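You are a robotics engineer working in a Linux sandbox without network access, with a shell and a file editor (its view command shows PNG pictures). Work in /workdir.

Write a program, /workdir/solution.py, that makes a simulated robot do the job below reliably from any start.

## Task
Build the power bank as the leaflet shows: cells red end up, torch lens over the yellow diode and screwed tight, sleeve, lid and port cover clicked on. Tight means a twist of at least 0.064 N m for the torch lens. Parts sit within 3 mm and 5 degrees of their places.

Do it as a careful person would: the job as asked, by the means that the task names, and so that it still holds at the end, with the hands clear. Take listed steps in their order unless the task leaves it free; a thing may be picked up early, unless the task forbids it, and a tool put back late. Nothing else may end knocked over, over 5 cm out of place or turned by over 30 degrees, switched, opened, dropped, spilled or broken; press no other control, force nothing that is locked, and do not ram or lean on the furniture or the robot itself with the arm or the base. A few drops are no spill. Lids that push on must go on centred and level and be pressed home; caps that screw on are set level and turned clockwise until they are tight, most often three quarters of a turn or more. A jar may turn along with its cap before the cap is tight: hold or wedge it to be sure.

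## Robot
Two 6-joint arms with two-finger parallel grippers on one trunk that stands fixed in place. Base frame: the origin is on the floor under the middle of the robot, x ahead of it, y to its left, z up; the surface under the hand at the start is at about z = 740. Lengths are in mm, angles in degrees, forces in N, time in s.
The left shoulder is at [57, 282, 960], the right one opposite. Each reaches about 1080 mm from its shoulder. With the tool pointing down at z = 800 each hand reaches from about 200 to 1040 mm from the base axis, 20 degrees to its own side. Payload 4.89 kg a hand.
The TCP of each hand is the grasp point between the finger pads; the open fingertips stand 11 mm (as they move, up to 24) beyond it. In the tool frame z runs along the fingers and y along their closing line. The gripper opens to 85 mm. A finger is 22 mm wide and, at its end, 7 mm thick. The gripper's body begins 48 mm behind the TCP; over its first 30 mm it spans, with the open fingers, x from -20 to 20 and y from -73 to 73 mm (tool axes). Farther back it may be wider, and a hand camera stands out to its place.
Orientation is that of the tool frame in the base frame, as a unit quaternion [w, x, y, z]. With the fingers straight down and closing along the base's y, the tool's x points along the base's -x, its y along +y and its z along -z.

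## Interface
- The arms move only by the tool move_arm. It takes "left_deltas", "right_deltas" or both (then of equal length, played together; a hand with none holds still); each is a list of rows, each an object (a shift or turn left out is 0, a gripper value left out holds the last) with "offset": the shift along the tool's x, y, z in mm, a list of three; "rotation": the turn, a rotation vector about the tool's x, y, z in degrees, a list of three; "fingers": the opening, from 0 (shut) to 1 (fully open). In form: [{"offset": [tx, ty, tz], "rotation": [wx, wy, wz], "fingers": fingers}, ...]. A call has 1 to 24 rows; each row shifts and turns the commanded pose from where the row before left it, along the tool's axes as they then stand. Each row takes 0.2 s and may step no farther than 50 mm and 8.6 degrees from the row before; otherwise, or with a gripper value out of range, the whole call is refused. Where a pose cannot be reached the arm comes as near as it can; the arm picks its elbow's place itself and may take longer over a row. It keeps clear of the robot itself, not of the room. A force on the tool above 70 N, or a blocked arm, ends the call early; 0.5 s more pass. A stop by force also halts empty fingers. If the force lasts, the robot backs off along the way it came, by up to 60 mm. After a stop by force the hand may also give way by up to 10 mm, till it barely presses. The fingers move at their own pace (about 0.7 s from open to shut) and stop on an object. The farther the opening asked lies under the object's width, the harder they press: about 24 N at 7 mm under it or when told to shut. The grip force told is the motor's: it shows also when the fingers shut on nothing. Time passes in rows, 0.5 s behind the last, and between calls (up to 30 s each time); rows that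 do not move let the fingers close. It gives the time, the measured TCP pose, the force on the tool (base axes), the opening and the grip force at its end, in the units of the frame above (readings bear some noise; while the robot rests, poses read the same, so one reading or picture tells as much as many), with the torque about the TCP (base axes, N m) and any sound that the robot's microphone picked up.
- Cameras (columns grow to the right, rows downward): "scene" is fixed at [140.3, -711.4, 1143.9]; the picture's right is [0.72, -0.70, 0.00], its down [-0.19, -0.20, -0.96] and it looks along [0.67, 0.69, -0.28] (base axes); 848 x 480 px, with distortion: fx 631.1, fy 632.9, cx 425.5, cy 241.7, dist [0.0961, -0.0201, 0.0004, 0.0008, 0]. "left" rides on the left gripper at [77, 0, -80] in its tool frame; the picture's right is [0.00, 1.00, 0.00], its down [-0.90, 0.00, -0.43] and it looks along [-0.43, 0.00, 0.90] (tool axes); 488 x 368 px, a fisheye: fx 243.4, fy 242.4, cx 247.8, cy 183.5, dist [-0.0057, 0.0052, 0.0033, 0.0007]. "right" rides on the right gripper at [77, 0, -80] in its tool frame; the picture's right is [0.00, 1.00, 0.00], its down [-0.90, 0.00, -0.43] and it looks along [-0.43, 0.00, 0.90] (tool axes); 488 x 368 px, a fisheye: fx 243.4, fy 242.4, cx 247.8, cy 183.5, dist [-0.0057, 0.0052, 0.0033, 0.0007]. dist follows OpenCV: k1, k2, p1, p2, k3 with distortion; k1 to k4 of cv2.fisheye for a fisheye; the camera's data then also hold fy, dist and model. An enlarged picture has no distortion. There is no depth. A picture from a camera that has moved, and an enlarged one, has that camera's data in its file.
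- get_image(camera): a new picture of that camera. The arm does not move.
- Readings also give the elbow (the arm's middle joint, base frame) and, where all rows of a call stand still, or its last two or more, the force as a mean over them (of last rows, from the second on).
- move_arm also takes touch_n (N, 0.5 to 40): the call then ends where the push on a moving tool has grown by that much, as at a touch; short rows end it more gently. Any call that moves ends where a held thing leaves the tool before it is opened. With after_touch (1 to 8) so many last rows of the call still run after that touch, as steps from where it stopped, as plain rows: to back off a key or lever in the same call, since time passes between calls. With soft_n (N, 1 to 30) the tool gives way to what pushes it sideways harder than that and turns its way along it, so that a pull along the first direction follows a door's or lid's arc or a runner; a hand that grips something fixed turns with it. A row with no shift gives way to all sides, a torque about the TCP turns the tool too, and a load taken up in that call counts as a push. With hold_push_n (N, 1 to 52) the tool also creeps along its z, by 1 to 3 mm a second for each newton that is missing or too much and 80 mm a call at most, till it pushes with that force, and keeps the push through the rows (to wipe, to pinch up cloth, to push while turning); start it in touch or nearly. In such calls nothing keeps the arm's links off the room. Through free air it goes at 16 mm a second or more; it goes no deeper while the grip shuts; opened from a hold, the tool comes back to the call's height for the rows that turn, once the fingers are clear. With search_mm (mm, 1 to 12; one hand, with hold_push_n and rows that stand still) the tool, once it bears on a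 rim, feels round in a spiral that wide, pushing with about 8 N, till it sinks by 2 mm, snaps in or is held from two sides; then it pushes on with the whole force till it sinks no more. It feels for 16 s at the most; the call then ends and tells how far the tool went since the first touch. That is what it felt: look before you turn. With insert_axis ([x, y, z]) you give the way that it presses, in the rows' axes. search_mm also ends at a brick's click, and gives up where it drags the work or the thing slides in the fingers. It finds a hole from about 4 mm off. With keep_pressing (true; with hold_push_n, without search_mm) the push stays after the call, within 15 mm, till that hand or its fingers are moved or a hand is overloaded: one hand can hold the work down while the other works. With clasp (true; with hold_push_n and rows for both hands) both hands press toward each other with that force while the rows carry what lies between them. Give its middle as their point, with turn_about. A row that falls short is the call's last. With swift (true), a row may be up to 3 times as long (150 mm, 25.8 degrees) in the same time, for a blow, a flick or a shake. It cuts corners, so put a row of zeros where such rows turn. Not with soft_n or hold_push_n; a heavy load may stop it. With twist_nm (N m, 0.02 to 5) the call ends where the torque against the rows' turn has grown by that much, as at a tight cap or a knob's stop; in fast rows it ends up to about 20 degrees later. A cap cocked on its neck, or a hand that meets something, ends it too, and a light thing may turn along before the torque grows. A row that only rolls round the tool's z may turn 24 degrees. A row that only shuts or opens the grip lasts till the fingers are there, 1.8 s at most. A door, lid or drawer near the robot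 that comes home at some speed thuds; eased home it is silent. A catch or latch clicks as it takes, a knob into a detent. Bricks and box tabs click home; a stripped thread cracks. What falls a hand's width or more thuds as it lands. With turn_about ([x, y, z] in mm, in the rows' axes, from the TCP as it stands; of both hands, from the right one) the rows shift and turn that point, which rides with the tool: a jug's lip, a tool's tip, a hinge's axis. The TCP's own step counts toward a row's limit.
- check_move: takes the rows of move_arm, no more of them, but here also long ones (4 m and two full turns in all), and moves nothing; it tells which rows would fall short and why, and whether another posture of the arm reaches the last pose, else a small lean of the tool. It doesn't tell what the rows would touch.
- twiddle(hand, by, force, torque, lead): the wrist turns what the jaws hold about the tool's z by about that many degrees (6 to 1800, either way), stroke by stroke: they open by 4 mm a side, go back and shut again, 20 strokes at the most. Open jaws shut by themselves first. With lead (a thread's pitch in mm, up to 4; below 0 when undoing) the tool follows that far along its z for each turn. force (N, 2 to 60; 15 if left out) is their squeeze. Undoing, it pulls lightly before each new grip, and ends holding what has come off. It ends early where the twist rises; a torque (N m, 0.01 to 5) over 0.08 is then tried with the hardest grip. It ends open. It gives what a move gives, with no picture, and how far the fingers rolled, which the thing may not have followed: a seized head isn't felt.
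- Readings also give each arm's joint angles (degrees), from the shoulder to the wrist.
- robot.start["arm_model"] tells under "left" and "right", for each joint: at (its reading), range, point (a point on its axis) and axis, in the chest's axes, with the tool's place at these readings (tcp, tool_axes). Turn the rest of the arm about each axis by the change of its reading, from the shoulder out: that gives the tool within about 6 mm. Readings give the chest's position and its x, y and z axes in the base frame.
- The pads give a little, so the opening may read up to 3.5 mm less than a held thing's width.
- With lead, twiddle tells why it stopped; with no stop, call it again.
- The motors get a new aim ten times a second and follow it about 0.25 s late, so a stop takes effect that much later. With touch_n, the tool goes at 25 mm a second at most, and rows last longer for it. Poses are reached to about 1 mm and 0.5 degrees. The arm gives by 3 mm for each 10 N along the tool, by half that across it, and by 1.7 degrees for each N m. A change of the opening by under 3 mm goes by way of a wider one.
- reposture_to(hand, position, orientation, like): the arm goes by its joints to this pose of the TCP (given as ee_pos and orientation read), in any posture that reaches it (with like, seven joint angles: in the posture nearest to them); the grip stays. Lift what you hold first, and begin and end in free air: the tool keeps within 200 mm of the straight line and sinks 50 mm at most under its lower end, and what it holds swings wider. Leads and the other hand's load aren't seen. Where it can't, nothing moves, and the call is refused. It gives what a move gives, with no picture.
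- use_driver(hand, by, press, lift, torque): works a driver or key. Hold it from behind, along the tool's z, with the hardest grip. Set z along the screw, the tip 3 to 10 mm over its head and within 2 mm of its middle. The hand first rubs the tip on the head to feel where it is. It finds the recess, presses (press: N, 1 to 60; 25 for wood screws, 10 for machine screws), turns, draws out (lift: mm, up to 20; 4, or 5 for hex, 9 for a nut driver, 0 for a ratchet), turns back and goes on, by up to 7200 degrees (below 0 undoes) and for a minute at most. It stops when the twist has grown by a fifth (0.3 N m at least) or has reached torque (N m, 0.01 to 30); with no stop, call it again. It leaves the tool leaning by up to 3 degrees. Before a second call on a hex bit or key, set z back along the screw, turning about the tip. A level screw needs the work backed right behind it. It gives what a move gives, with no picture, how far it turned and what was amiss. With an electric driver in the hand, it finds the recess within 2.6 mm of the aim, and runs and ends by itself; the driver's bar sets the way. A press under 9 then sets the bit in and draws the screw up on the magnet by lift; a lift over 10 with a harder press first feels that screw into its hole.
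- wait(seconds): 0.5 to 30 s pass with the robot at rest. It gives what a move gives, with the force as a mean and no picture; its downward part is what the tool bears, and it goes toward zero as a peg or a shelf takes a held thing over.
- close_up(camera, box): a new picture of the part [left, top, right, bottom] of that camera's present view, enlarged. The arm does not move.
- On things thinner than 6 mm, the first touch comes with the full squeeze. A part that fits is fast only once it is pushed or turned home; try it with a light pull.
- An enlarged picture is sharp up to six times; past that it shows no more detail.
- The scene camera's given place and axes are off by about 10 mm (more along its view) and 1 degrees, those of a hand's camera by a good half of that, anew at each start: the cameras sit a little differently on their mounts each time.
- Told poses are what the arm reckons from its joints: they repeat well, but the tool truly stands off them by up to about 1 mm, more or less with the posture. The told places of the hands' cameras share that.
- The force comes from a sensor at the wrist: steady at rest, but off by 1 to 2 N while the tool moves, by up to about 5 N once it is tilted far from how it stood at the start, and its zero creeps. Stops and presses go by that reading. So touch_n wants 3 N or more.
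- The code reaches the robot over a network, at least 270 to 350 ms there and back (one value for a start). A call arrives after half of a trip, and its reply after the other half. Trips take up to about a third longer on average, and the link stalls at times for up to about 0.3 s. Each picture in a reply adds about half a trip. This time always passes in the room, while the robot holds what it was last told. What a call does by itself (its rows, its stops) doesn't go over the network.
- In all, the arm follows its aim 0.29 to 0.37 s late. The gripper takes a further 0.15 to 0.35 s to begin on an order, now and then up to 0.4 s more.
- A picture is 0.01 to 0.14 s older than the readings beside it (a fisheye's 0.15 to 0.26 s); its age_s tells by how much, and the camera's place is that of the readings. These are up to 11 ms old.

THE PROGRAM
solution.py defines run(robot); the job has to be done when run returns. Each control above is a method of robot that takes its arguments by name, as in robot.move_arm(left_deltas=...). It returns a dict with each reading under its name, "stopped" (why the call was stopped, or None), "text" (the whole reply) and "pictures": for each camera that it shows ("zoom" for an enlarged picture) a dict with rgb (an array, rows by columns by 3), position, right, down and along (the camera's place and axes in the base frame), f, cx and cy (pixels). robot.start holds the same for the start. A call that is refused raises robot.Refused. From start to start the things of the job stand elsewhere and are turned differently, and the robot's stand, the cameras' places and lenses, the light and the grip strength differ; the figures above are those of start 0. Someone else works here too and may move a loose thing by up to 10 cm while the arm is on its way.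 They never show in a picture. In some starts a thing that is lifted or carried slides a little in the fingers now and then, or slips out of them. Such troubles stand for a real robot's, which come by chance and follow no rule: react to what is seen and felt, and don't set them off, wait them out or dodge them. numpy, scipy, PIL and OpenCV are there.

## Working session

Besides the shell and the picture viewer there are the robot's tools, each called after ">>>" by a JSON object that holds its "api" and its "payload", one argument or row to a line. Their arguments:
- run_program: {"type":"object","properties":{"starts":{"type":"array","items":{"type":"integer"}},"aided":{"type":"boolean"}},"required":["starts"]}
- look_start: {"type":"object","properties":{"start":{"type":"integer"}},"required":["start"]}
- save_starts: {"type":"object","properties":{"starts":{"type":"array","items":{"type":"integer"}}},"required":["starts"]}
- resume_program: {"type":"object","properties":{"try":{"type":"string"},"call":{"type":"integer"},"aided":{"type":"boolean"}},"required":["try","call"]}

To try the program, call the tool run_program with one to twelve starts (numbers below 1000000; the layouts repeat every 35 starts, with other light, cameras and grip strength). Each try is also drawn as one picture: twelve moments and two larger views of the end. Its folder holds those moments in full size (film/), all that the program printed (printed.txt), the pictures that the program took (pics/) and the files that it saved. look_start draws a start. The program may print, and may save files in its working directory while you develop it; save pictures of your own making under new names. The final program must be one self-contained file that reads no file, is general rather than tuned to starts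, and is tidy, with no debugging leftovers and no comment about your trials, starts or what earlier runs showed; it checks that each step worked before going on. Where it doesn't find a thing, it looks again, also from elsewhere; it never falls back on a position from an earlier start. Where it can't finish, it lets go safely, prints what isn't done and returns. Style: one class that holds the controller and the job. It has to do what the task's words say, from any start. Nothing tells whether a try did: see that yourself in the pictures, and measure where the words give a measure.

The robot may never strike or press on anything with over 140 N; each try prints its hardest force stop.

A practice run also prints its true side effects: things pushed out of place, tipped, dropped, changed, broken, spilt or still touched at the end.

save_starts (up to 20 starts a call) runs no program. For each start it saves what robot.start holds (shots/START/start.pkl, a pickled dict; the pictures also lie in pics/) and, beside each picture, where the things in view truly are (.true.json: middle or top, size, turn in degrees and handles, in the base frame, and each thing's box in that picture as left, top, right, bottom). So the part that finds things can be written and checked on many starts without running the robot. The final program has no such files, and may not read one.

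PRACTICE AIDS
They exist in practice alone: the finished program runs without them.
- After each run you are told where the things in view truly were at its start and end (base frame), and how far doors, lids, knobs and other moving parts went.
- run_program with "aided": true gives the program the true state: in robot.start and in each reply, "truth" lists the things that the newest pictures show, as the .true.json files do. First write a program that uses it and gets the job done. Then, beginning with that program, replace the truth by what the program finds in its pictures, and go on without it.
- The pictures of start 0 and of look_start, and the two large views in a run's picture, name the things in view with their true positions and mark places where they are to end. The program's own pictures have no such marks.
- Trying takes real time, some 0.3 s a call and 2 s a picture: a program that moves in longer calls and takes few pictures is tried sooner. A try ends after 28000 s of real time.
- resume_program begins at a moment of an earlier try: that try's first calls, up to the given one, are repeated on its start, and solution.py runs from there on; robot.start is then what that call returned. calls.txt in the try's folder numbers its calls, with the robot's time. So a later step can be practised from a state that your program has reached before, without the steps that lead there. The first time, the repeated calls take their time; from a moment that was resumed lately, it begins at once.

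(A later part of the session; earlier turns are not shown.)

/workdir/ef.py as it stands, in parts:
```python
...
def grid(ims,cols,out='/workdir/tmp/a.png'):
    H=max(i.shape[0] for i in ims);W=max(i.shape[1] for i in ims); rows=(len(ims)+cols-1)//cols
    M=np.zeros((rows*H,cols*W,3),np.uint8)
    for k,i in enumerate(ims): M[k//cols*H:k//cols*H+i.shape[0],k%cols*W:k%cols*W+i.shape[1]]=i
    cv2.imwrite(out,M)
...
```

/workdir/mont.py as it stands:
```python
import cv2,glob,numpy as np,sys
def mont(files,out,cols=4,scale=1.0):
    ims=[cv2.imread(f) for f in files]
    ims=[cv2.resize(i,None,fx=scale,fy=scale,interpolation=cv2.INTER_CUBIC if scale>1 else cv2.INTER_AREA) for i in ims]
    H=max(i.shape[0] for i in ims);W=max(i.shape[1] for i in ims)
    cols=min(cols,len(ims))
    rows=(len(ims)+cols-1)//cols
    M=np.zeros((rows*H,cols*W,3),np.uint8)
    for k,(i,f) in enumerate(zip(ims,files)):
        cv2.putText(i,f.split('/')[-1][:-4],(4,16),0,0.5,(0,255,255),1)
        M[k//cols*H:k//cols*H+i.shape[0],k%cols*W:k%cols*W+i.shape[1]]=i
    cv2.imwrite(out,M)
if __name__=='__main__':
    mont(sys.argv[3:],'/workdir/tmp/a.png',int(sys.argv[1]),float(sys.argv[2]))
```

```bash
cd /workdir; cat m3.py m4.py m5.py m6.py | head -150
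```

```text
from ef import *
np.set_printoptions(suppress=True,linewidth=200)
S=pickle.load(open('runs/005_start0/shots.pkl','rb'))
he=np.array([-7.58,-1.75,-2.42,0.59,0.1,0.3])
G=lambda t:[z for z in S if z['tag']==t]
def lens(r): return circ(0,0,0,r,LUM,32)
pose,_,d=bundle(G('lens'),lens,dict(r=9.5),[925.5,-299.8,761.5,0,0,0],he,Ls=(8,6,4,4),dof=(0,1,2))
def tri(obs):
    A=0;b=0
    for z,u,h in obs:
        Tc=camT(z)@T6(h); d=Tc[:3,:3]@[(u[0]-z['cx'])/z['f'],(u[1]-z['cy'])/z['f'],1]; d/=np.linalg.norm(d); M=np.eye(3)-np.outer(d,d); A=A+M; b=b+M@Tc[:3,3]
    return np.linalg.solve(A,b)
c=G('cover'); 
print('cover tab', tri([(c[1],(377,383),he),(c[2],(196,365),he)]))
def sleeve(l,b,w): return np.r_[rect(l,b,0,RED,zb=-74,m=6)]
def cells(r,r2): return np.concatenate([circ(0,y,0,r,RED) for y in(-42,0,42)]+[circ(0,y,0,r2,-RED) for y in(-42,0,42)])
def gr(im,res,step=10):
    im=np.clip(255*(im/255.)**.55,0,255).astype(np.uint8); H,W=im.shape[:2]
    for k in range(-20,21):
        x=W//2+k*step*res; y=H//2+k*step*res
        cv2.line(im,(x,0),(x,8 if k else 20),(0,0,255)); cv2.line(im,(0,y),(8 if k else 20,y),(0,0,255))
    return im
t=G('tray'); l=G('lid')
ims=[gr(ortho(t[i],he,[865.2,-44.8,759],(75,40),6,-90),6) for i in (0,1)]
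ims+=[gr(ortho(l[i],np.zeros(6),[915,95,762],(75,40),6,-90),6) for i in (0,1)]
ims+=[gr(np.hstack([ortho(c[i],he,[925.5,-370,751.5],(25,26),9,15) for i in (0,1)]),9),np.hstack([draw(G('lens')[i],he,lens(**d),T6(pose))[:480,:450] for i in (0,2)])]
ims+=[cv2.resize(z['rgb'][...,::-1],(480,480)) for z in G('cell')[:1]+G('sleeve')[:1]]
grid(ims,2)
from ef import *
np.set_printoptions(suppress=True,linewidth=200)
S=pickle.load(open('runs/006_start0/shots.pkl','rb')); S5=pickle.load(open('runs/005_start0/shots.pkl','rb'))
he=np.array([-7.58,-1.75,-2.42,0.59,0.1,0.3])
G=lambda t,S=S:[z for z in S if z['tag']==t]
ims=[]
def show(t,m,d,pose,k=(0,1,2),S=S,he=he):
    for i in k: ims.append(draw(G(t,S)[i],he,m(**d),T6(pose)))
def tri(obs,he=he):
    A=0;b=0
    for z,u in obs:
        Tc=camT(z)@T6(he); d=Tc[:3,:3]@[(u[0]-z['cx'])/z['f'],(u[1]-z['cy'])/z['f'],1]; d/=np.linalg.norm(d); M=np.eye(3)-np.outer(d,d); A=A+M; b=b+M@Tc[:3,3]
    return np.linalg.solve(A,b).round(1)
def hit(z,u,zz,he=he):
    Tc=camT(z)@T6(he); d=Tc[:3,:3]@[(u[0]-z['cx'])/z['f'],(u[1]-z['cy'])/z['f'],1]; return (Tc[:3,3]+d*(zz-Tc[2,3])/d[2]).round(1)
def cover(l,b,t): return rect(l,b,0,RED,zb=-t,m=4,n=(10,8))
pose,_,d=bundle(G('cover'),cover,dict(l=34,b=26,t=3),[940.5,-369.8,752,0,0,16],he,Ls=(20,10,6,4,4),dof=(0,1,2,5))
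def tab(l,b,h): return rect(l,b,h,RED,m=2,n=(10,4))
show('cover',lambda **k:np.r_[cover(**k),tab(24,12,10)],d,pose,(0,1,2,3))
def lid(l,b,t,fx,fl,fb,nx,nr,nz): return np.r_[rect(l,b,0,-LUM,m=6,zb=-t),rect(fl,fb,0,LUM,m=4,n=(8,8),x=fx),rect(fl-1.6,fb-1.6,0,-LUM,m=4,n=(8,8),x=fx),circ(nx,0,nz,nr,LUM,24)]
d=dict(l=116,b=52,t=8,fx=-27,fl=29,fb=37,nx=38,nr=7,nz=7)
pose,_,d=bundle(G('lid'),lid,d,[925.5,90,762,0,0,-90],he,Ls=(15,10,6,4,4),dof=(0,1,2,5)); show('lid',lid,d,pose,(0,1))
R=G('room'); k=1/0.95
f=lambda i,x,y:(R[i],((x-464*(i%4))*k,(y-464-464*(i//4)*0)*k))
print('card top', tri([f(0,169,737),f(1,499,737)]),tri([f(0,241,737),f(1,572,737)]),'card bottom',hit(*f(0,175,709),748),hit(*f(0,238,709),748))
print('leaflet foot',hit(*f(3,1517,688),740),hit(*f(3,1786,681),740), 'top ray',[hit(*f(3,1546,878),z) for z in (930,950,970,990)])
print('bin R',[hit(*f(2,*u),790) for u in ((1218,480),(1212,718),(975,730))], 'cloth',[hit(*f(2,*u),755) for u in ((1192,722),(1190,880))],'mat',hit(*f(2,1256,504),748),hit(*f(2,1221,784),748),'table',hit(*f(2,1250,900),740))
g=lambda i,x,y:(R[i],((x-464*(i-2))*k,(y-928)*k)); z6=np.zeros(6)
print('bin L',[hit(*g(5,*u),790,z6) for u in ((1625,1062),(1623,1255),(1838,1062))],'mat',hit(*g(5,1614,1007),748,z6),hit(*g(5,1614,1216),748,z6), 'rack',[hit(*g(5,1578,1036),z,z6) for z in (765,768)],hit(*g(5,1578,1066),768,z6))
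grid(ims,3)
exec(open('m4.py').read().split("def cover")[0])
L=G('lid')
print('neck',tri([(L[0],(713-488,704-488)),(L[1],(1156-976,726-488))]),'88',tri([(L[0],(781-488,738-488)),(L[1],(1256-976,733-488))]),'ports',tri([(L[0],(848-488,770-488)),(L[1],(1351-976,739-488))]),tri([(L[0],(817-488,781-488)),(L[1],(1333-976,762-488))]))
def lid(l,b,fx,fl,fb,nx,nr,nz,lw):
    o=rect(l,b,0,-LUM,m=6); o=o[(o[:,4]>0)|(o[:,3]<0)]
    return np.r_[o,rect(fl,fb,0,LUM,m=4,n=(8,8),x=fx),rect(fl-2*lw,fb-2*lw,0,-LUM,m=4,n=(8,8),x=fx),circ(nx,0,nz,nr,LUM,24)]
def ports(fx,fl,fb,px,py,pl,pb):
    return np.concatenate([rect(fl+1,fb+1,0,LUM,m=4,n=(8,8),x=fx),rect(fl-1,fb-1,0,-LUM,m=4,n=(8,8),x=fx)]+[rect(pl+k,pb+k,0,LUM*k,m=1.5,n=(5,2),x=px,y=s*py) for s in(-1,1) for k in (-1,1)])
p0=tri([(L[0],(781-488,738-488)),(L[1],(1256-976,733-488))])
d=dict(fx=-28,fl=28,fb=36,px=-28,py=6.6,pl=12.5,pb=6)
pose,_,d=bundle(L,ports,d,[p0[0],p0[1]+3,p0[2],0,0,-90],he,Ls=(6,4,4,3,3),dof=(0,1,2,5),free_dims=['fl','fb','px','py','pl','pb'])
ims+=[ortho(z,he,pose[:3],(75,40),6,-90) for z in L]
print(pose)
import ef
def cover(l,b,t,tl,tb,h):
    return np.r_[rect(l,b,t,RED,zb=0,m=4,n=(10,8)),rect(tl,tb,h,RED,m=2,n=(10,4))]
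C=G('cover')
d=dict(l=34,b=25.5,t=3,tl=24,tb=12,h=12); pose=np.array([941,-369.7,749,0,0,16.3])
m0=ef.measure
def meas(z,Tc,M,T,L):
    q,n,ok=m0(z,Tc,M,T,L); P,_=world(M,T,Tc); u=proj(z,Tc,P)
    ins=np.zeros(len(u),bool)
    for (l,b,z0,z1),sl in (((24,12,3,12),slice(0,36)),((34,25.5,0,3),slice(36,None))):
        B=np.array([[x*l/2,y*b/2,k] for x in(-1,1) for y in(-1,1) for k in(z0,z1)])@T[:3,:3].T+T[:3,3]
        h=cv2.convexHull(proj(z,Tc,B).astype(np.float32))
        ins[sl]=[cv2.pointPolygonTest(h,tuple(p),True)>-6 for p in u[sl]]
    return q,n,ok&~ins
ef.measure=meas
pose,_,d=bundle(C,cover,d,pose,he,Ls=(10,6,4,4,4),dof=(0,1,2,5)); ims+=[np.hstack([draw(C[i],he,cover(**d),T6(pose))[:480,:450] for i in k]) for k in((0,1),(2,3))]
grid(ims,2)
exec(open('m4.py').read().split("def cover")[0])
import json
R=G('room'); k=1/0.95
sc=[json.load(open(f'runs/003_start0/pics/00{i}_zoom.json')) for i in (1,2,3,4)]
def tri2(obs):
    A=0;b=0
    for z,u,h in obs:
        Tc=camT(z)@T6(h); d=Tc[:3,:3]@[(u[0]-z['cx'])/z['f'],(u[1]-z['cy'])/z['f'],1]; d/=np.linalg.norm(d); M=np.eye(3)-np.outer(d,d); A=A+M; b=b+M@Tc[:3,3]
    return np.linalg.solve(A,b).round(1)
z6=np.zeros(6)
print('top -y',tri2([(sc[1],(1531-848,54),z6),(R[3],((1546-1392)*k,(878-464)*k),he)]))
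print('foot -y',tri2([(sc[3],(1428-848,935-482),z6),(R[3],((1517-1392)*k,(688-464)*k),he)]),tri2([(R[1],((680-464)*k,(737-464)*k),he),(R[3],((1517-1392)*k,(688-464)*k),he)]))
print('foot +y',tri2([(sc[2],(120,757-482),z6),(R[3],((1786-1392)*k,(681-464)*k),he)]))
print('back',hit(R[0],(303*k,(831-464)*k),741))
for s in range(35):
    st=pickle.load(open(f'shots/{s}/start.pkl','rb')); out=[]
    for h in ('left','right'):
        m=st['arm_model'][h]; Rt=np.array(m['tool_axes']).T; c=st['pictures'][h]
        out+=[np.round(st[h+'_joint angles'][4:]).astype(int),(Rt.T@(c['position']-st[h+'_ee_pos'])).round(1),(Rt.T@c['along']).round(3)[0],c['f'],c['rgb'].shape[1]]
    if s<12 or s==31: print(s,*out)
```

```bash
cd /workdir; python - <<'E'
import pickle,cv2,numpy as np
from ef import grid
S=pickle.load(open('runs/005_start0/shots.pkl','rb'))
print([(i,z['tag']) for i,z in enumerate(S)])
sel=[]
seen={}
for z in S:
    seen[z['tag']]=seen.get(z['tag'],0)+1
    if seen[z['tag']]<=2: sel.append(cv2.resize(z['rgb'][...,::-1],(390,390)))
grid(sel[:20],5)
E
```

```text
[(0, 'minus'), (1, 'minus'), (2, 'minus'), (3, 'minus'), (4, 'minus'), (5, 'minus'), (6, 'minus'), (7, 'minus'), (8, 'minus'), (9, 'minus'), (10, 'plus'), (11, 'plus'), (12, 'plus'), (13, 'deep'), (14, 'deep'), (15, 'deep'), (16, 'lens'), (17, 'lens'), (18, 'lens'), (19, 'cover'), (20, 'cover'), (21, 'cover'), (22, 'board'), (23, 'board'), (24, 'board'), (25, 'tray'), (26, 'tray'), (27, 'tray'), (28, 'shallow'), (29, 'shallow'), (30, 'shallow'), (31, 'lid'), (32, 'lid'), (33, 'sleeve'), (34, 'sleeve'), (35, 'cell'), (36, 'cell')]
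```

View /workdir/tmp/a.png

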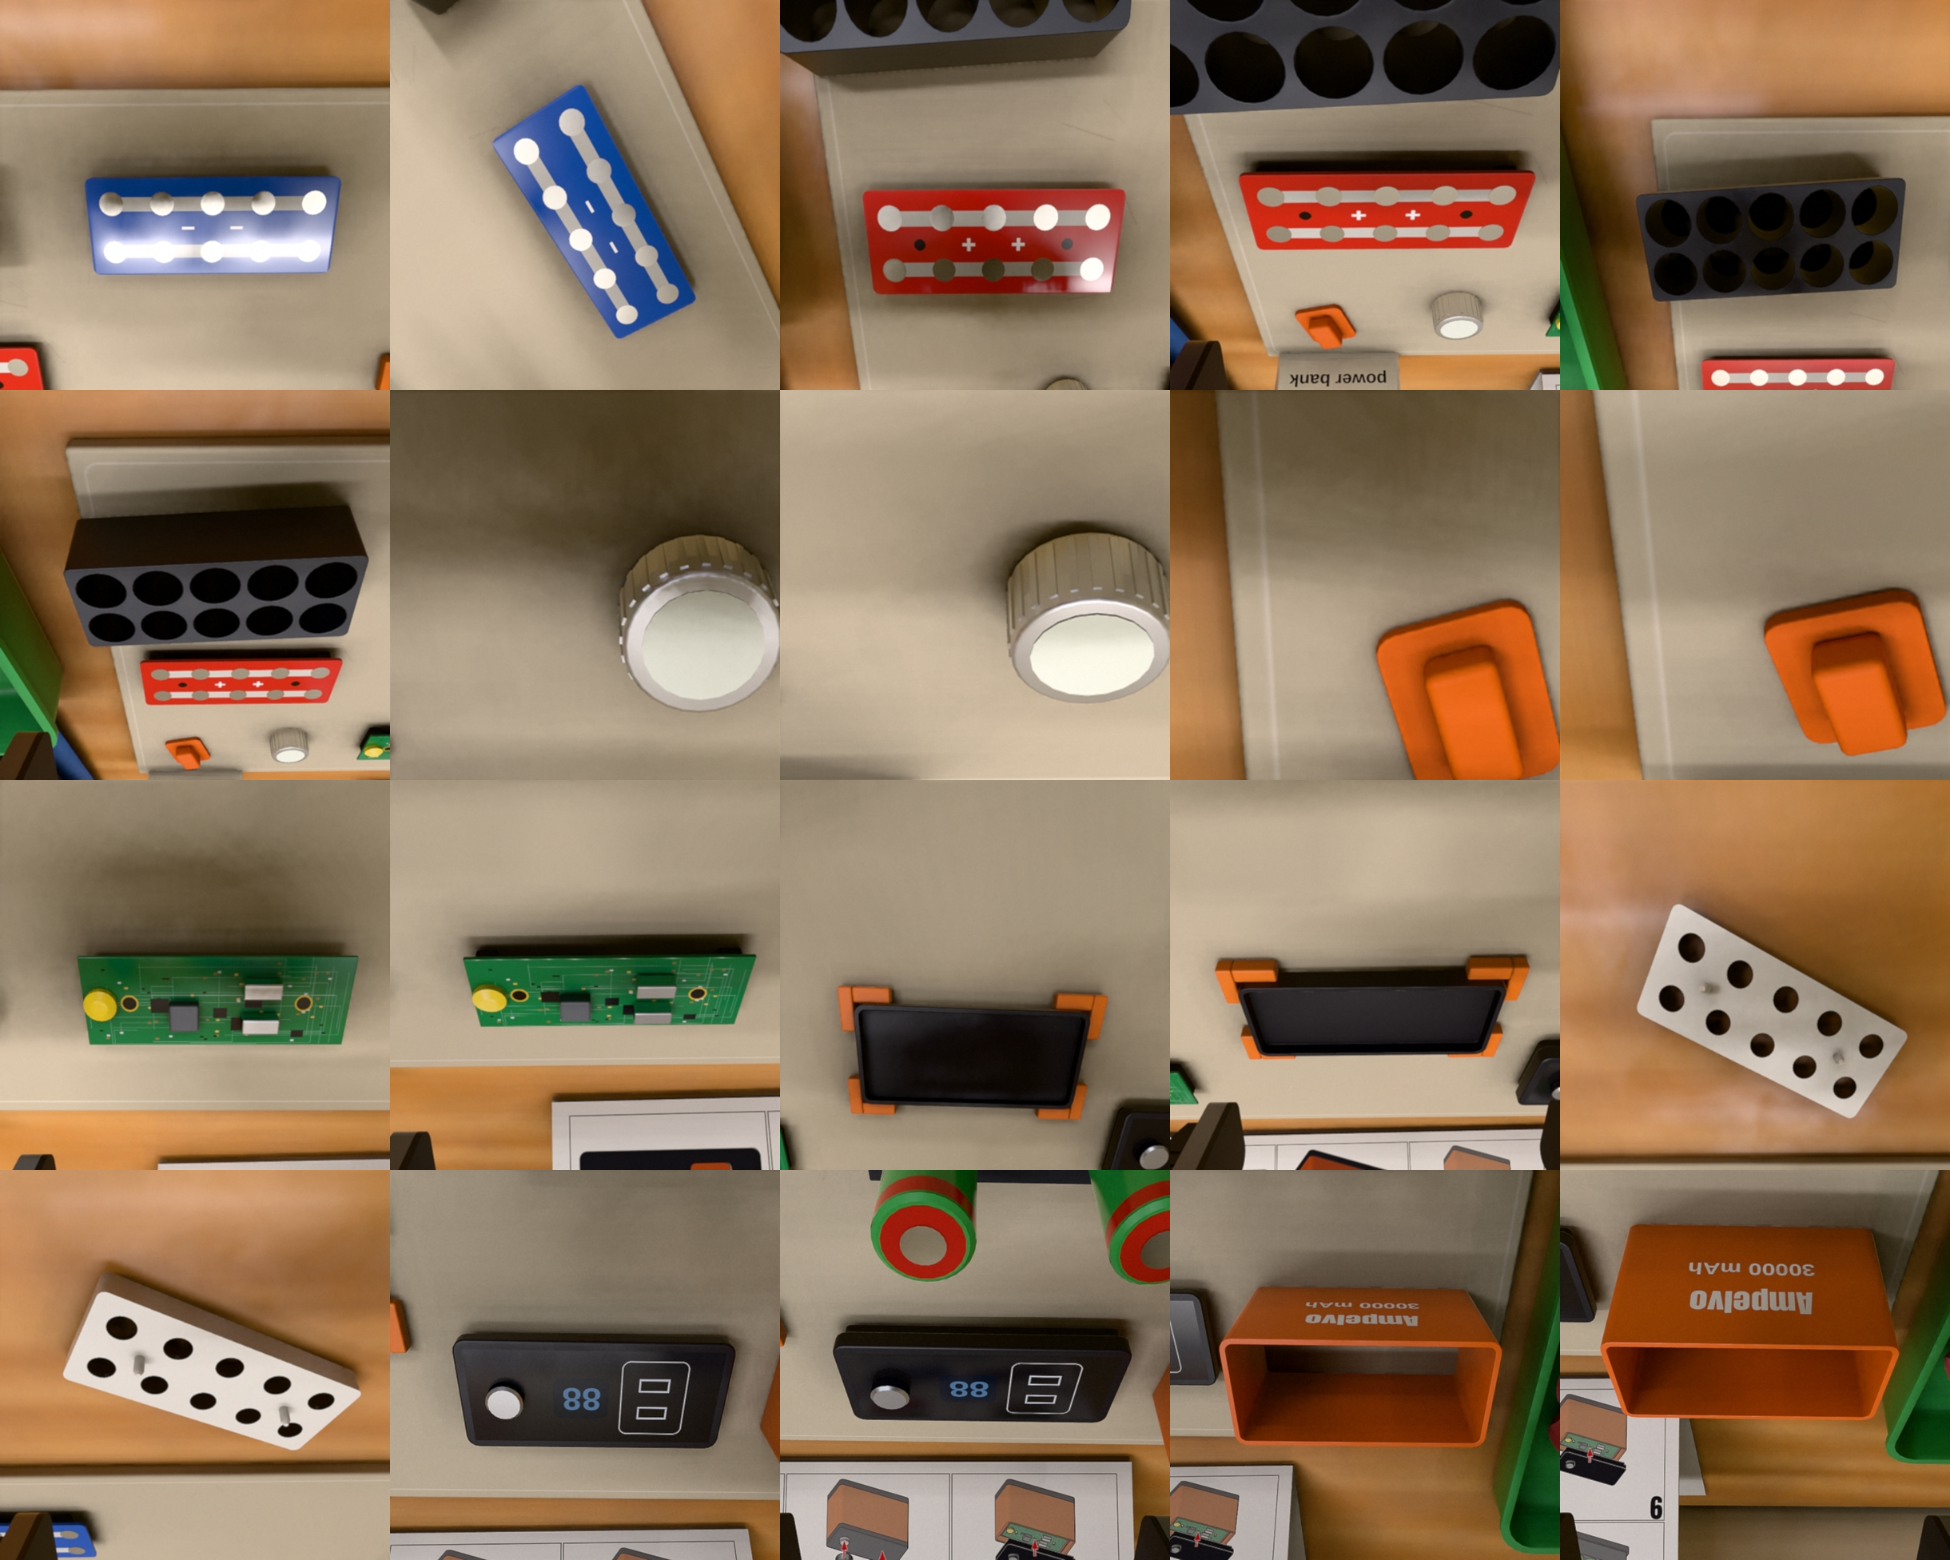

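```bash
cd /workdir; python mont.py 3 1.0 runs/004_start0/pics/0{03,04,07,09,12,16}_zoom.png; cp tmp/a.png tmp/b.png;  python mont.py 2 1.0 runs/003_start0/pics/00{1,2,3,4}_zoom.png; cat runs/007_start0/solution.py | head -60
```

```text
import numpy as np, cv2, json, pickle
from scipy.spatial.transform import Rotation as Rot
def down(yaw=0.,pitch=0.):
    R=np.array([[-1,0,0],[0,1,0],[0,0,-1.]])
    return Rot.from_euler('z',yaw,degrees=True).as_matrix()@R@Rot.from_euler('y',pitch,degrees=True).as_matrix()
class B:
    def __init__(s,robot):
        s.r=robot; s.last=robot.start
        if 'left_ee_pos' not in s.last: s.last=robot.wait(seconds=0.5)
        s.cmd={h:s.pose(h) for h in ('left','right')}
    def pose(s,h):
        q=s.last[h+'_orientation']
        return np.array(s.last[h+'_ee_pos']),Rot.from_quat([*q[1:],q[0]]).as_matrix()
    def rows(s,h,p,R,step=45,astep=8,fingers=None):
        p0,R0=s.cmd[h]
        rv=Rot.from_matrix(R0.T@R).as_rotvec()
        n=int(max(1,np.ceil(np.linalg.norm(p-p0)/step),np.ceil(np.degrees(np.linalg.norm(rv))/astep)))
        out=[]
        for i in range(n):
            Ri=R0@Rot.from_rotvec(rv*i/n).as_matrix()
            d={'offset':(Ri.T@(p-p0)/n).tolist(),'rotation':(np.degrees(rv)/n).tolist()}
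            if fingers is not None: d['fingers']=fingers
            out.append(d)
        return out
    def go(s,h,p,R=None,step=45,astep=8,fingers=None,**kw):
        p=np.array(p,float)
        if R is None: R=s.cmd[h][1]
        rows=s.rows(h,p,R,step,astep,fingers)
        for i in range(0,len(rows),24):
            s.last=s.r.move_arm(**{h+'_deltas':rows[i:i+24]},**kw)
            if s.last['stopped']: break
        s.cmd[h]=(p,R)
        if s.last['stopped']: s.cmd[h]=s.pose(h)
        s.show(h,p)
        return s.last
    def show(s,h,p=None):
        L=s.last
        print(f"t{L['time']} {h} want {None if p is None else np.round(p,1)} at {L[h+'_ee_pos']} q {L[h+'_orientation']} F {L[h+'_wrist_force']} T {L[h+'_ft_torque']} w {L[h+'_grip_width']} g {L[h+'_grip_force']} stop {L['stopped']} pics {list(L.get('pictures',{}))}", {k:v for k,v in L.items() if not k.startswith(('left_','right_','chest')) and k not in ('time','stopped','text','pictures','truth')})
    def fine(s,h,p,R=None,n=2,**kw):
        p=np.array(p,float)
        if R is None: R=s.cmd[h][1]
        s.cmd[h]=s.pose(h); s.go(h,p,R,**kw)
        for i in range(n):
            s.cmd[h]=s.pose(h)
            if np.linalg.norm(s.cmd[h][0]-p)<0.2: break
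            s.go(h,p,R)
    def zoom(s,h,P,rad,tag=''):
        p,R=s.pose(h)
        c=p+R@[77,0,-80.5]; a=np.radians(25.6)
        Rc=R@np.array([[0,1,0],[-np.cos(a),0,-np.sin(a)],[-np.sin(a),0,np.cos(a)]]).T
        v=Rc.T@(np.array(P)-c); d=np.linalg.norm(v); th=np.arccos(v[2]/d); ph=np.arctan2(v[1],v[0])
        k=s.K[h]; u=k['cx']+k['f']*th*np.cos(ph); w=k['cy']+k['f']*th*np.sin(ph); r=k['f']*np.arctan(rad/d)
        box=[int(max(0,u-r)),int(max(0,w-r)),int(min(488,u+r)),int(min(368,w+r))]
        rep=s.r.close_up(camera=h,box=box); z=rep['pictures']['zoom']
        z['tag']=tag; z['hand']=h; z['tool']=(p,R); z['truth']=rep.get('truth'); s.shots.append(z)
        print('zoom',tag,box,z['f'],z['cx'],z['cy'])
        return z
    shots=[]
    K={}
    def view(s,h,P,yaw,pitch,dist,rad,ang=15,tag=''):
```

View /workdir/tmp/a.png

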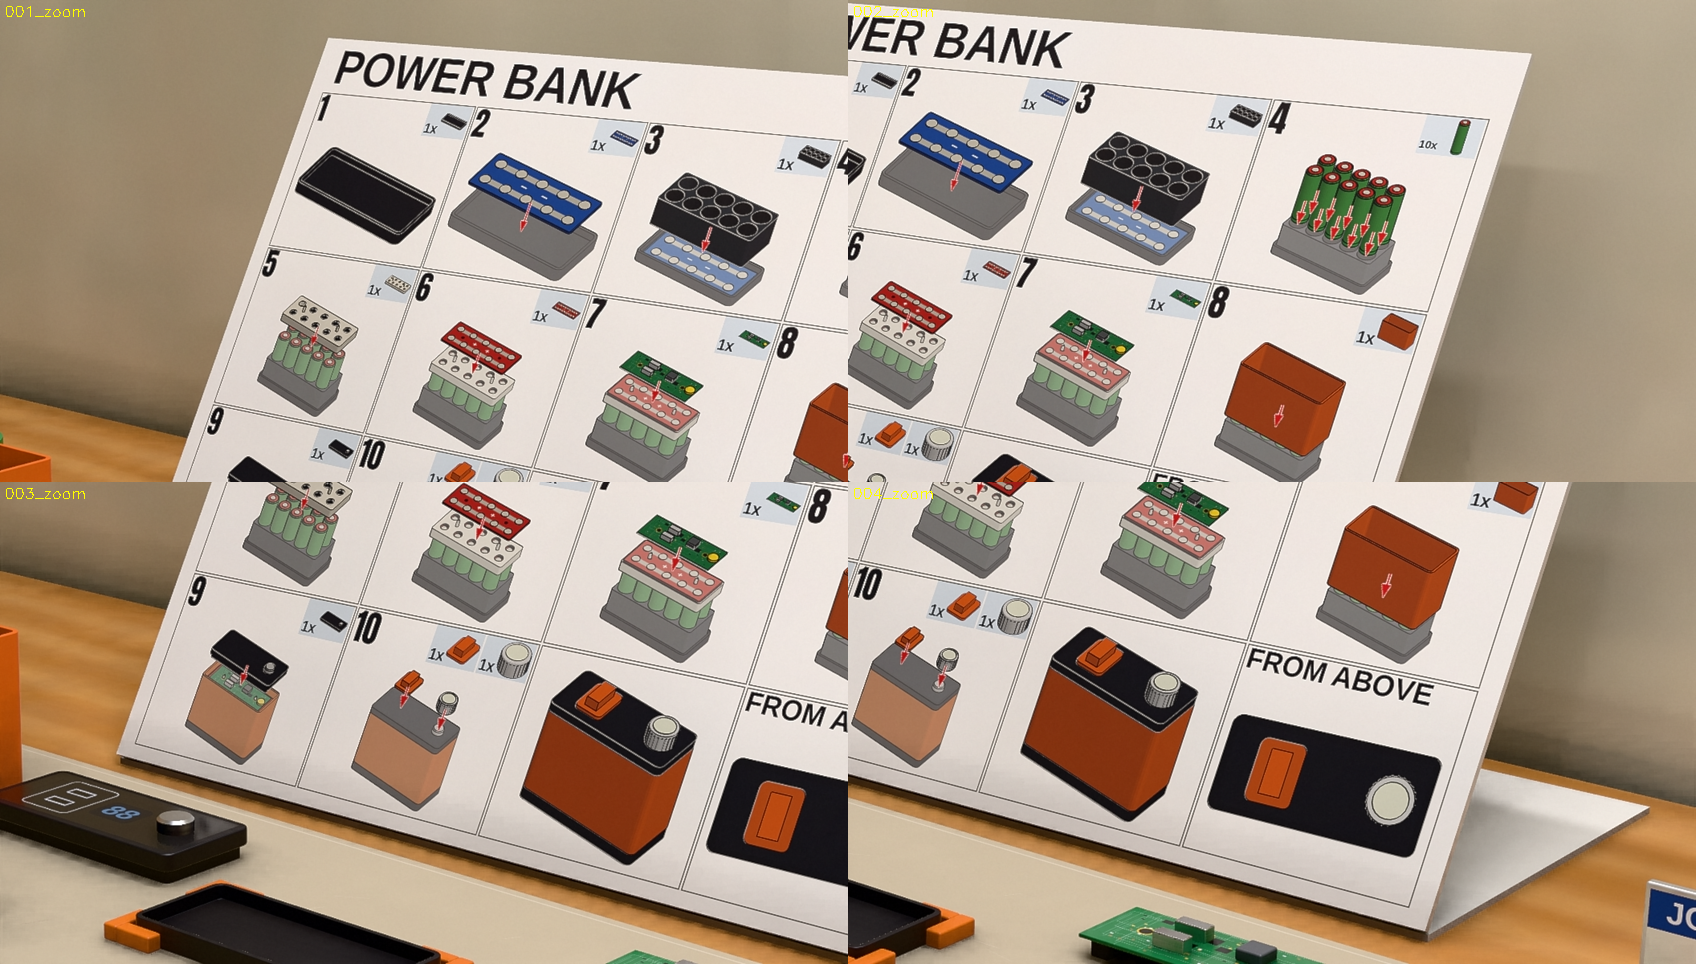

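```bash
cd /workdir; cut -c1-200 runs/007_start0/printed.txt | head -24; python - <<'E'
import json,pickle
import numpy as np
t=json.load(open('shots/0/pics/000_scene.true.json'))
print(str(t)[:2500])
st=pickle.load(open('shots/0/start.pkl','rb'))
print(st.keys()); print(st['arm_model']['right'])
E
```

```text
t2.7 right want [865. -45. 880.] at [864.6, -44.8, 879.7] q [-0.001, 0.0, 1.0, -0.001] F [-0.8, -0.8, -0.3] T [0.11, -0.13, -0.02] w 85.1 g 0.1 stop None pics [] {"right joints allow a turn about the 
zero 3.9 [865. -45. 880.] [864.7 -44.9 879.6] [-0.3  0.1 -0.4] [0.001, 0.0, 1.0, 0.0] [-0.3, -0.7, -0.5]
zero 5.2 [865. -45. 880.] [864.7 -44.9 879.6] [-0.3  0.1 -0.4] [0.001, 0.0, 1.0, 0.0] [-0.6, -0.4, -0.4]
zero 6.4 [865. -45. 880.] [864.7 -44.9 879.6] [-0.3  0.1 -0.4] [0.001, 0.0, 1.0, 0.0] [-0.4, -0.6, -0.6]
zero10 9.4 [865. -45. 880.] [864.8 -44.9 879.6] [-0.2  0.1 -0.4] [0.001, 0.0, 1.0, 0.0] [-0.4, -0.9, -0.3]
x+.2 10.7 [865.2 -45.  880. ] [864.7 -44.9 879.6] [-0.5  0.1 -0.4] [0.001, 0.0, 1.0, 0.0] [-0.8, -0.7, -0.4]
x+.2 11.9 [865.4 -45.  880. ] [864.7 -44.9 879.6] [-0.7  0.1 -0.4] [0.001, 0.0, 1.0, 0.0] [-0.5, -0.4, -0.3]
x+.2 13.2 [865.6 -45.  880. ] [865.9 -44.7 879.7] [ 0.3  0.3 -0.3] [0.0, 0.0, 1.0, 0.0] [-0.9, -1.3, -0.4]
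x+.2 14.5 [865.8 -45.  880. ] [865.9 -45.  879.8] [ 0.1  0.  -0.2] [0.001, 0.0, 1.0, 0.0] [-0.9, -0.7, -0.6]
x+.2 15.8 [866. -45. 880.] [865.9 -45.  879.8] [-0.1  0.  -0.2] [0.001, 0.0, 1.0, 0.0] [-1.0, -0.5, -0.4]
x+.2 17.0 [866.2 -45.  880. ] [865.9 -45.  879.8] [-0.3  0.  -0.2] [0.001, 0.0, 1.0, 0.0] [-1.1, -0.7, -0.3]
x+.2 18.2 [866.4 -45.  880. ] [865.9 -45.  879.8] [-0.5  0.  -0.2] [0.001, 0.0, 1.0, 0.0] [-0.9, -0.8, -0.6]
x+.2 19.5 [866.6 -45.  880. ] [866.8 -45.1 879.8] [ 0.2 -0.1 -0.2] [0.001, 0.0, 1.0, 0.0] [-1.1, -0.3, -0.1]
y+.2 20.7 [866.6 -44.8 880. ] [866.8 -45.  880. ] [ 0.2 -0.2  0. ] [0.001, 0.0, 1.0, 0.0] [-0.7, 0.2, 0.3]
y+.2 22.0 [866.6 -44.6 880. ] [866.8 -45.  880. ] [ 0.2 -0.4  0. ] [0.001, 0.0, 1.0, 0.0] [-0.8, 0.3, -0.2]
y+.2 23.3 [866.6 -44.4 880. ] [866.8 -45.  880. ] [ 0.2 -0.6  0. ] [0.001, 0.0, 1.0, 0.0] [-0.5, -0.2, -0.2]
y+.2 24.6 [866.6 -44.2 880. ] [867.4 -44.2 880.1] [ 0.8 -0.   0.1] [0.001, 0.0, 1.0, 0.0] [-0.5, -0.1, -0.4]
y+.2 25.8 [866.6 -44.  880. ] [867.4 -44.2 880.1] [ 0.8 -0.2  0.1] [0.001, 0.0, 1.0, 0.0] [0.0, -0.6, -0.1]
y+.2 27.0 [866.6 -43.8 880. ] [866.6 -43.6 879.8] [-0.   0.2 -0.2] [0.001, 0.0, 1.0, 0.0] [-0.5, -0.8, -1.1]
y+.2 28.3 [866.6 -43.6 880. ] [866.7 -43.9 879.6] [ 0.1 -0.3 -0.4] [0.001, 0.0, 1.0, 0.0] [-0.8, -0.6, -0.3]
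y+.2 29.5 [866.6 -43.4 880. ] [866.7 -43.8 879.6] [ 0.1 -0.4 -0.4] [0.001, 0.0, 1.0, 0.0] [-0.8, -0.6, -0.6]
y-.5 30.8 [866.6 -43.9 880. ] [866.7 -43.9 879.6] [ 0.1 -0.  -0.4] [0.001, 0.0, 1.0, 0.0] [-0.7, -0.7, -0.7]
y-.5 32.0 [866.6 -44.4 880. ] [866.7 -43.9 879.6] [ 0.1  0.5 -0.4] [0.001, 0.0, 1.0, 0.0] [-0.8, -0.3, -0.9]
y-.5 33.3 [866.6 -44.9 880. ] [866.8 -45.1 879.8] [ 0.2 -0.2 -0.2] [0.001, 0.0, 1.0, 0.0] [-0.9, -0.6, -0.8]
{'time_s': 0.0, 'things': [{'name': 'minus plate', 'centre': [760.0, -200.0, 757.0], 'size': [107.0, 43.0, 2.0], 'yaw': -90.0, 'tilt': 0, 'foot_top_z': [756.0, 758.0], 'box': [462, 326, 540, 360]}, {'name': 'deep cell holder', 'centre': [755.0, -356.0, 763.0], 'size': [110.0, 46.0, 30.0], 'yaw': -87.0, 'tilt': 0, 'foot_top_z': [748.0, 778.0], 'box': [549, 347, 653, 413]}, {'name': 'battery cell', 'centre': [745.0, 255.0, 780.0], 'size': [18.0, 18.0, 65.0], 'yaw': -90.0, 'tilt': 0, 'foot_top_z': [748.0, 813.0], 'box': [299, 242, 311, 268]}, {'name': 'battery cell', 'centre': [745.0, 213.0, 780.0], 'size': [18.0, 18.0, 65.0], 'yaw': -43.0, 'tilt': 0, 'foot_top_z': [748.0, 813.0], 'box': [312, 246, 324, 274]}, {'name': 'battery cell', 'centre': [745.0, 171.0, 780.0], 'size': [18.0, 18.0, 65.0], 'yaw': 4.0, 'tilt': 0, 'foot_top_z': [748.0, 813.0], 'box': [326, 251, 338, 279]}, {'name': 'battery cell', 'centre': [745.0, 129.0, 780.0], 'size': [18.0, 18.0, 65.0], 'yaw': 51.0, 'tilt': 0, 'foot_top_z': [748.0, 813.0], 'box': [340, 255, 353, 284]}, {'name': 'battery cell', 'centre': [745.0, 87.0, 780.0], 'size': [18.0, 18.0, 65.0], 'yaw': 98.0, 'tilt': 0, 'foot_top_z': [748.0, 813.0], 'box': [355, 261, 368, 290]}, {'name': 'battery cell', 'centre': [805.0, 255.0, 780.0], 'size': [18.0, 18.0, 65.0], 'yaw': 145.0, 'tilt': 0, 'foot_top_z': [748.0, 813.0],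 'box': [326, 235, 337, 253]}, {'name': 'battery cell', 'centre': [805.0, 213.0, 780.0], 'size': [18.0, 18.0, 65.0], 'yaw': -168.0, 'tilt': 0, 'foot_top_z': [748.0, 813.0], 'box': [339, 239, 350, 265]}, {'name': 'battery cell', 'centre': [805.0, 171.0, 780.0], 'size': [18.0, 18.0, 65.0], 'yaw': -121.0, 'tilt': 0, 'foot_top_z': [748.0, 813.0], 'box': [353, 243, 364, 270]}, {'name': 'battery cell', 'centre': [805.0, 129.0, 780.0], 'size': [18.0, 18.0, 65.0], 'yaw': -74.0, 'tilt': 0, 'foot_top_z': [748.0, 813.0], 'box': [367, 248, 379, 276]}, {'name': 'battery cell', 'centre': [805.0, 87.0, 780.0], 'size': [18.0, 18.0, 65.0], 'yaw': -27.0, 'tilt': 0, 'foot_top_z': [748.0, 813.0], 'box': [383, 253, 394, 281]}, {'name': 'shallow cell holder', 'centre': [634.0, -77.0, 750.0], 'size': [110.0, 46.0, 20.0], 'yaw': 63.0, 'tilt': 0, 'foot_top_z': [740.0, 759.0], 'box': [351, 330, 399, 376]}, {'name': 'plus plate', 'centre': [842.0, -340.0, 757.0], 'size': [107.0, 43.0, 2.0], 'yaw': -90.0, 'tilt': 0, 'foot_top_z': [756.0, 758.0], 'box': [580, 338, 670, 375]}, {'name': 'circuit board', 'centre': [925.0, -200.0, 760.0], 'size': [98
dict_keys(['stopped', 'text', 'time', 'left_ee_pos', 'left_orientation', 'left_wrist_force', 'left_ft_torque', 'left_grip_width', 'left_grip_force', 'left_joint angles', 'left_elbow', 'right_ee_pos', 'right_orientation', 'right_wrist_force', 'right_ft_torque', 'right_grip_width', 'right_grip_force', 'right_joint angles', 'right_elbow', 'chest position', 'chest axes', 'pictures', 'arm_model'])
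{'at': [13.16, 4.39, 0.0, 96.32, 100.78, 90.02, 13.18], 'range': [[-170.0, 170.0], [-95.0, 112.0], [0.0, 0.0], [2.0, 164.0], [-66.0, 273.0], [-170.0, 170.0], [-175.0, 175.0]], 'point': [[60.0, -420.0, 0.0], [28.6, -285.6, 0.0], [28.6, -285.6, 0.0], [90.1, -405.8, 423.8], [465.1, -318.1, 350.9], [436.2, -194.5, 350.9], [533.7, -171.7, 251.0]], 'axis': [[0.0, 0.0, 1.0], [-0.2276, 0.9738, 0.0], [0.0, 0.0, 0.0], [-0.2276, 0.9738, 0.0], [0.2276, -0.9738, 0.0], [-0.9738, -0.2276, -0.0012], [0.0013, 0.0, -1.0]], 'slides': [False, False, False, False, False, False, False], 'tcp': [533.9, -171.7, 109.0], 'tool_axes': [[-1.0, 0.0004, -0.0013], [0.0004, 1.0, 0.0], [0.0013, 0.0, -1.0]]}
```

```bash
cd /workdir; mkdir -p dev; cat > dev/ph.py <<'E'
import numpy as np, cv2, json, pickle, os
from scipy.spatial.transform import Rotation as Rot
np.set_printoptions(suppress=True,linewidth=200,precision=2)
def T(x=0,y=0,z=0,yaw=0,pitch=0):
    M=np.eye(4); M[:3,:3]=Rot.from_euler('ZY',[yaw,pitch],degrees=True).as_matrix(); M[:3,3]=x,y,z; return M
DOWN=np.diag([-1,1,-1,1.])
def tool(x,y,z,yaw=0,tilt=0): return T(x,y,z,yaw)@DOWN@T(pitch=tilt)
def tip(w): return np.interp(w,[0,18,36,46,60,85],[24.1,24.4,23.2,21.7,19.1,11.1])
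def up(M,dz,dx=0,dy=0): return T(dx,dy,dz)@M
class P:
    K={'left':dict(f=243.4,cx=247.8,cy=183.5),'right':dict(f=243.4,cx=247.8,cy=183.5)}
    def __init__(s,robot):
        s.r=robot; s.last=robot.start; s.shots=[]
        if 'left_ee_pos' not in s.last: s.last=robot.wait(seconds=0.5)
        s.aim={h:s.pose(h) for h in ('left','right')}
    def pose(s,h):
        q=s.last[h+'_orientation']; M=np.eye(4); M[:3,:3]=Rot.from_quat([*q[1:],q[0]]).as_matrix(); M[:3,3]=s.last[h+'_ee_pos']; return M
    def go(s,h,*poses,step=45,turn=8,w=None,still=0,tag='',**kw):
        rows=[]; A=s.aim[h]; A0=A
        for B in poses:
            rv=Rot.from_matrix(A[:3,:3].T@B[:3,:3]).as_rotvec(); d=B[:3,3]-A[:3,3]
            n=int(max(1,np.ceil(np.linalg.norm(d)/step-1e-6),np.ceil(np.degrees(np.linalg.norm(rv))/turn)))
            for i in range(n):
                Ri=A[:3,:3]@Rot.from_rotvec(rv*i/n).as_matrix()
                rows.append({'offset':(Ri.T@d/n).tolist(),'rotation':(np.degrees(rv)/n).tolist()})
            A=B
        rows+=[{'offset':[0,0,0]} for _ in range(still)]
        if w is not None:
            for r in rows: r['fingers']=float(np.clip(w/85,0,1))
        for i in range(0,len(rows),24):
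            s.last=s.r.move_arm(**{h+'_deltas':rows[i:i+24]},**kw)
            if s.last['stopped']: break
        M=s.pose(h)
        if s.last['stopped'] or 'hold_push_n' in kw or 'soft_n' in kw:
            if 'touch_n' in kw:
                d=A[:3,3]-A0[:3,3]; d/=np.linalg.norm(d); A=A.copy(); A[:3,3]=A0[:3,3]+d*(d@(M[:3,3]-A0[:3,3]))
            else: A=M
        else:
            F=np.linalg.norm(s.last[h+'_wrist_force'])
            if F<4:
                A=A.copy(); A[:3,3]+=.3*(M[:3,3]-A[:3,3])
                A[:3,:3]=A[:3,:3]@Rot.from_rotvec(.2*Rot.from_matrix(A[:3,:3].T@M[:3,:3]).as_rotvec()).as_matrix()
        s.aim[h]=A; s.show(h,tag,poses[-1][:3,3] if poses else None)
        return s.last
    def show(s,h,tag='',p=None):
        L=s.last; ex={k:v for k,v in L.items() if not k.startswith(('left','right','chest')) and k not in ('time','stopped','text','pictures','truth')}
        print(f"{tag} t{L['time']} {h[0]} want {None if p is None else np.round(p,1)} at {L[h+'_ee_pos']} F {L[h+'_wrist_force']} T {L[h+'_ft_torque']} w {L[h+'_grip_width']} g {L[h+'_grip_force']}",L['stopped'] or '',ex or '')
    def grip(s,h,w): return s.go(h,w=w,still=1,tag='grip')
    def zoom(s,h,Pt,rad,tag=''):
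        M=s.pose(h); p,R=M[:3,3],M[:3,:3]
        c=p+R@[77,0,-80.5]; a=np.radians(25.6)
        Rc=R@np.array([[0,1,0],[-np.cos(a),0,-np.sin(a)],[-np.sin(a),0,np.cos(a)]]).T
        v=Rc.T@(np.array(Pt)-c); d=np.linalg.norm(v); th=np.arccos(v[2]/d); ph=np.arctan2(v[1],v[0])
        k=s.K[h]; u=k['cx']+k['f']*th*np.cos(ph); w=k['cy']+k['f']*th*np.sin(ph); r=k['f']*np.arctan(rad/d)
        box=[int(max(0,u-r)),int(max(0,w-r)),int(min(488,u+r)),int(min(368,w+r))]
        rep=s.r.close_up(camera=h,box=box); z=rep['pictures']['zoom']
        z['tag']=tag; z['hand']=h; z['tool']=M; z['truth']=rep.get('truth'); z['w']=s.last[h+'_grip_width']; s.shots.append(z)
        pickle.dump(s.shots,open('shots.pkl','wb'))
        return z
    def truth(s,z,name):
        for t in (z['truth'] if isinstance(z['truth'],list) else z['truth'].get('things',[])) if z['truth'] else []:
            if name in t['name']: print('   truth',t['name'],t['centre'],t['yaw'],t['tilt'],t['foot_top_z'])
E
cat > solution.py <<'E'
import sys; sys.path.insert(0,'/workdir/dev')
from ph import *
def run(robot):
    s=P(robot); h='right'
    J=np.array([865.2,-44.9])
    s.go('left',tool(500,450,1000))
    G=tool(760,-200,753.5+tip(43),90)
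    s.go(h,up(G,70),w=62); s.zoom(h,[760,-200,758],75,'minus hover')
    s.go(h,G); s.zoom(h,[760,-200,758],75,'minus pre')
    s.grip(h,0); s.go(h,up(G,50)); z=s.zoom(h,[760,-200,808],75,'minus held'); s.truth(z,'minus')
    Q=tool(*J,762+tip(43),90)
    s.go(h,up(Q,40),up(Q,6)); s.go(h,up(Q,-4),step=1,touch_n=3,tag='touch'); s.go(h,up(s.aim[h],1)); s.zoom(h,[*J,760],80,'minus over')
    s.grip(h,52); s.go(h,up(Q,70),w=70); z=s.zoom(h,[*J,755],80,'minus done'); s.truth(z,'minus')
    G=tool(755,-356,764+tip(46),93)
    s.go(h,up(G,80)); s.zoom(h,[755,-356,778],80,'deep hover')
    s.go(h,G,w=62); s.zoom(h,[755,-356,778],80,'deep pre')
    s.grip(h,0); s.go(h,up(G,50)); z=s.zoom(h,[755,-356,828],80,'deep held'); s.truth(z,'deep')
    Q=tool(*J,768+tip(46),90)
    s.go(h,up(Q,50),up(Q,14)); s.zoom(h,[*J,775],85,'deep over'); s.go(h,up(Q,-4),step=1,touch_n=4,tag='touch')
    s.go(h,up(s.aim[h],-3),still=2,tag='press'); s.go(h,up(s.aim[h],3))
    s.grip(h,58); s.go(h,up(Q,70),w=70); z=s.zoom(h,[*J,780],80,'deep done'); s.truth(z,'deep'); s.truth(z,'minus')
    print(s.last['text'])
E
```

```text
(no output)
```

>>> {"api": "run_program", "payload": {
  "starts": [0],
  "aided": true
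}}

```text
start 0: the program ran to its end; ended at 48 s after 30 calls; force stops 0; side effects: none; picture: runs/008_start0/film.png
truly, at the start (base frame, mm): minus plate middle [760.0, -200.0, 757.0], turned -90.0 degrees; deep cell holder middle [755.0, -356.0, 763.0], turned -87.0 degrees; battery cell middle [745.0, 255.0, 780.0], turned -90.0 degrees; battery cell middle [745.0, 213.0, 780.0], turned -43.0 degrees; battery cell middle [745.0, 171.0, 780.0], turned 4.0 degrees; battery cell middle [745.0, 129.0, 780.0], turned 51.0 degrees; battery cell middle [745.0, 87.0, 780.0], turned 98.0 degrees; battery cell middle [805.0, 255.0, 780.0], turned 145.0 degrees; battery cell middle [805.0, 213.0, 780.0], turned -168.0 degrees; battery cell middle [805.0, 171.0, 780.0], turned -121.0 degrees; battery cell middle [805.0, 129.0, 780.0], turned -74.0 degrees; battery cell middle [805.0, 87.0, 780.0], turned -27.0 degrees; shallow cell holder middle [634.0, -77.0, 750.0], turned 63.0 degrees; plus plate middle [842.0, -340.0, 757.0], turned -90.0 degrees; circuit board middle [925.0, -200.0, 760.0], turned -90.0 degrees; case sleeve middle [915.0, 240.0, 785.0], turned -90.0 degrees
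truly, at the end (base frame, mm): minus plate middle [864.0, -45.0, 753.0], turned -90.0 degrees; deep cell holder middle [865.0, -45.0, 769.0], turned -90.0 degrees; battery cell middle [745.0, 255.0, 780.0], turned -90.0 degrees; battery cell middle [745.0, 213.0, 780.0], turned -43.0 degrees; battery cell middle [745.0, 171.0, 780.0], turned 4.0 degrees; battery cell middle [745.0, 129.0, 780.0], turned 51.0 degrees; battery cell middle [745.0, 87.0, 780.0], turned 98.0 degrees; battery cell middle [805.0, 255.0, 780.0], turned 145.0 degrees; battery cell middle [805.0, 213.0, 780.0], turned -168.0 degrees; battery cell middle [805.0, 171.0, 780.0], turned -121.0 degrees; battery cell middle [805.0, 129.0, 780.0], turned -74.0 degrees; battery cell middle [805.0, 87.0, 780.0], turned -27.0 degrees; shallow cell holder middle [634.0, -77.0, 750.0], turned 63.0 degrees; plus plate middle [842.0, -340.0, 757.0], turned -90.0 degrees; circuit board middle [925.0, -200.0, 760.0], turned -90.0 degrees; case sleeve middle [915.0, 240.0, 785.0], turned -90.0 degrees
 0 [752.0, 754.0]
 t27.0 r want [ 755.  -356.   865.7] at [754.7, -356.9, 866.1] F [-0.3, -0.3, -0.8] T [0.04, -0.03, -0.01] w 70.1 g 0.2  
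 t29.0 r want [ 755.  -356.   785.7] at [755.3, -356.4, 785.8] F [-0.8, -0.4, -0.1] T [0.05, -0.1, 0.0] w 62.1 g 0.1  
grip t32.1 r want None at [755.3, -356.3, 785.9] F [-0.7, -0.3, -0.9] T [0.03, -0.1, -0.01] w 45.4 g 23.0  
 t33.5 r want [ 755.  -356.   835.7] at [754.8, -355.9, 835.6] F [-0.5, -0.3, -0.5] T [0.03, -0.05, -0.04] w 45.4 g 23.9  
   truth deep cell holder [754.0, -356.0, 813.0] -87.0 0 [798.0, 828.0]
 t36.9 r want [865.2 -44.9 803.7] at [864.5, -44.6, 803.3] F [-0.3, -0.6, -0.7] T [0.09, -0.07, -0.02] w 45.4 g 23.8  
touch t41.6 r want [865.2 -44.9 785.7] at [864.8, -44.8, 791.6] F [-0.3, -0.1, 0.9] T [0.01, -0.06, -0.01] w 45.4 g 23.8 stopped in row 16 (right hand): the force on the tool changed by as much as was asked; the commanded pose now lies on the row's line, as far along as the tool got {'stopped in row 16 (right hand)': "the force on the tool changed by as much as was asked; the commanded pose now lies on the row's line, as far along as the tool got"}
press t43.2 r want [865.1 -44.9 788.6] at [864.8, -44.8, 791.6] F [-1.7, -1.3, 6.1] T [0.13, 0.0, 0.01] w 45.4 g 23.1  
 t44.5 r want [865.1 -44.9 791.6] at [864.8, -44.8, 791.6] F [-0.4, -1.1, 0.8] T [0.16, -0.11, -0.02] w 45.4 g 23.6  
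grip t46.2 r want None at [864.9, -44.9, 791.6] F [-0.5, -0.6, -0.3] T [0.08, -0.06, 0.0] w 57.9 g 0.0  
 t47.7 r want [865.2 -44.9 859.7] at [864.8, -44.8, 859.1] F [-0.8, -0.5, -0.5] T [0.07, -0.11, -0.03] w 70.1 g 0.0  
   truth deep cell holder [865.0, -45.0, 769.0] -90.0 0 [754.0, 784.0]
   truth minus plate [864.0, -45.0, 753.0] -90.0 0 [752.0, 754.0]
time: 47.7
left_ee_pos: [500.3, 450.1, 1000.1]
left_orientation: [0.0, 0.001, 1.0, -0.001]
left_wrist_force: [0.0, -0.2, 0.2]
left_ft_torque: [0.02, 0.01, 0.0]
left_grip_width: 85.1
left_grip_force: 0.1
left_joint angles: [-21.6, -6.1, 0.0, 117.1, 111.0, 90.0, -21.7]
left_elbow: [19.9, 397.0, 1382.9]
right_ee_pos: [864.8, -44.8, 859.1]
right_orientation: [0.0, 0.707, -0.707, 0.0]
right_wrist_force: [-0.8, -0.5, -0.5]
right_ft_torque: [0.07, -0.11, -0.03]
right_grip_width: 70.1
right_grip_force: 0.0
right_joint angles: [16.3, 65.7, 0.0, 29.2, 95.0, 90.0, -73.7]
right_elbow: [429.8, -303.9, 1134.9]
right joints allow a turn about the tool's z of: [240.0, -100.0]
chest position: [-0.1, 0.3, 959.9]
chest axes: [[1.0, 0.0, 0.0], [0.0, 1.0, 0.0], [0.0, 0.0, 1.0]]
```

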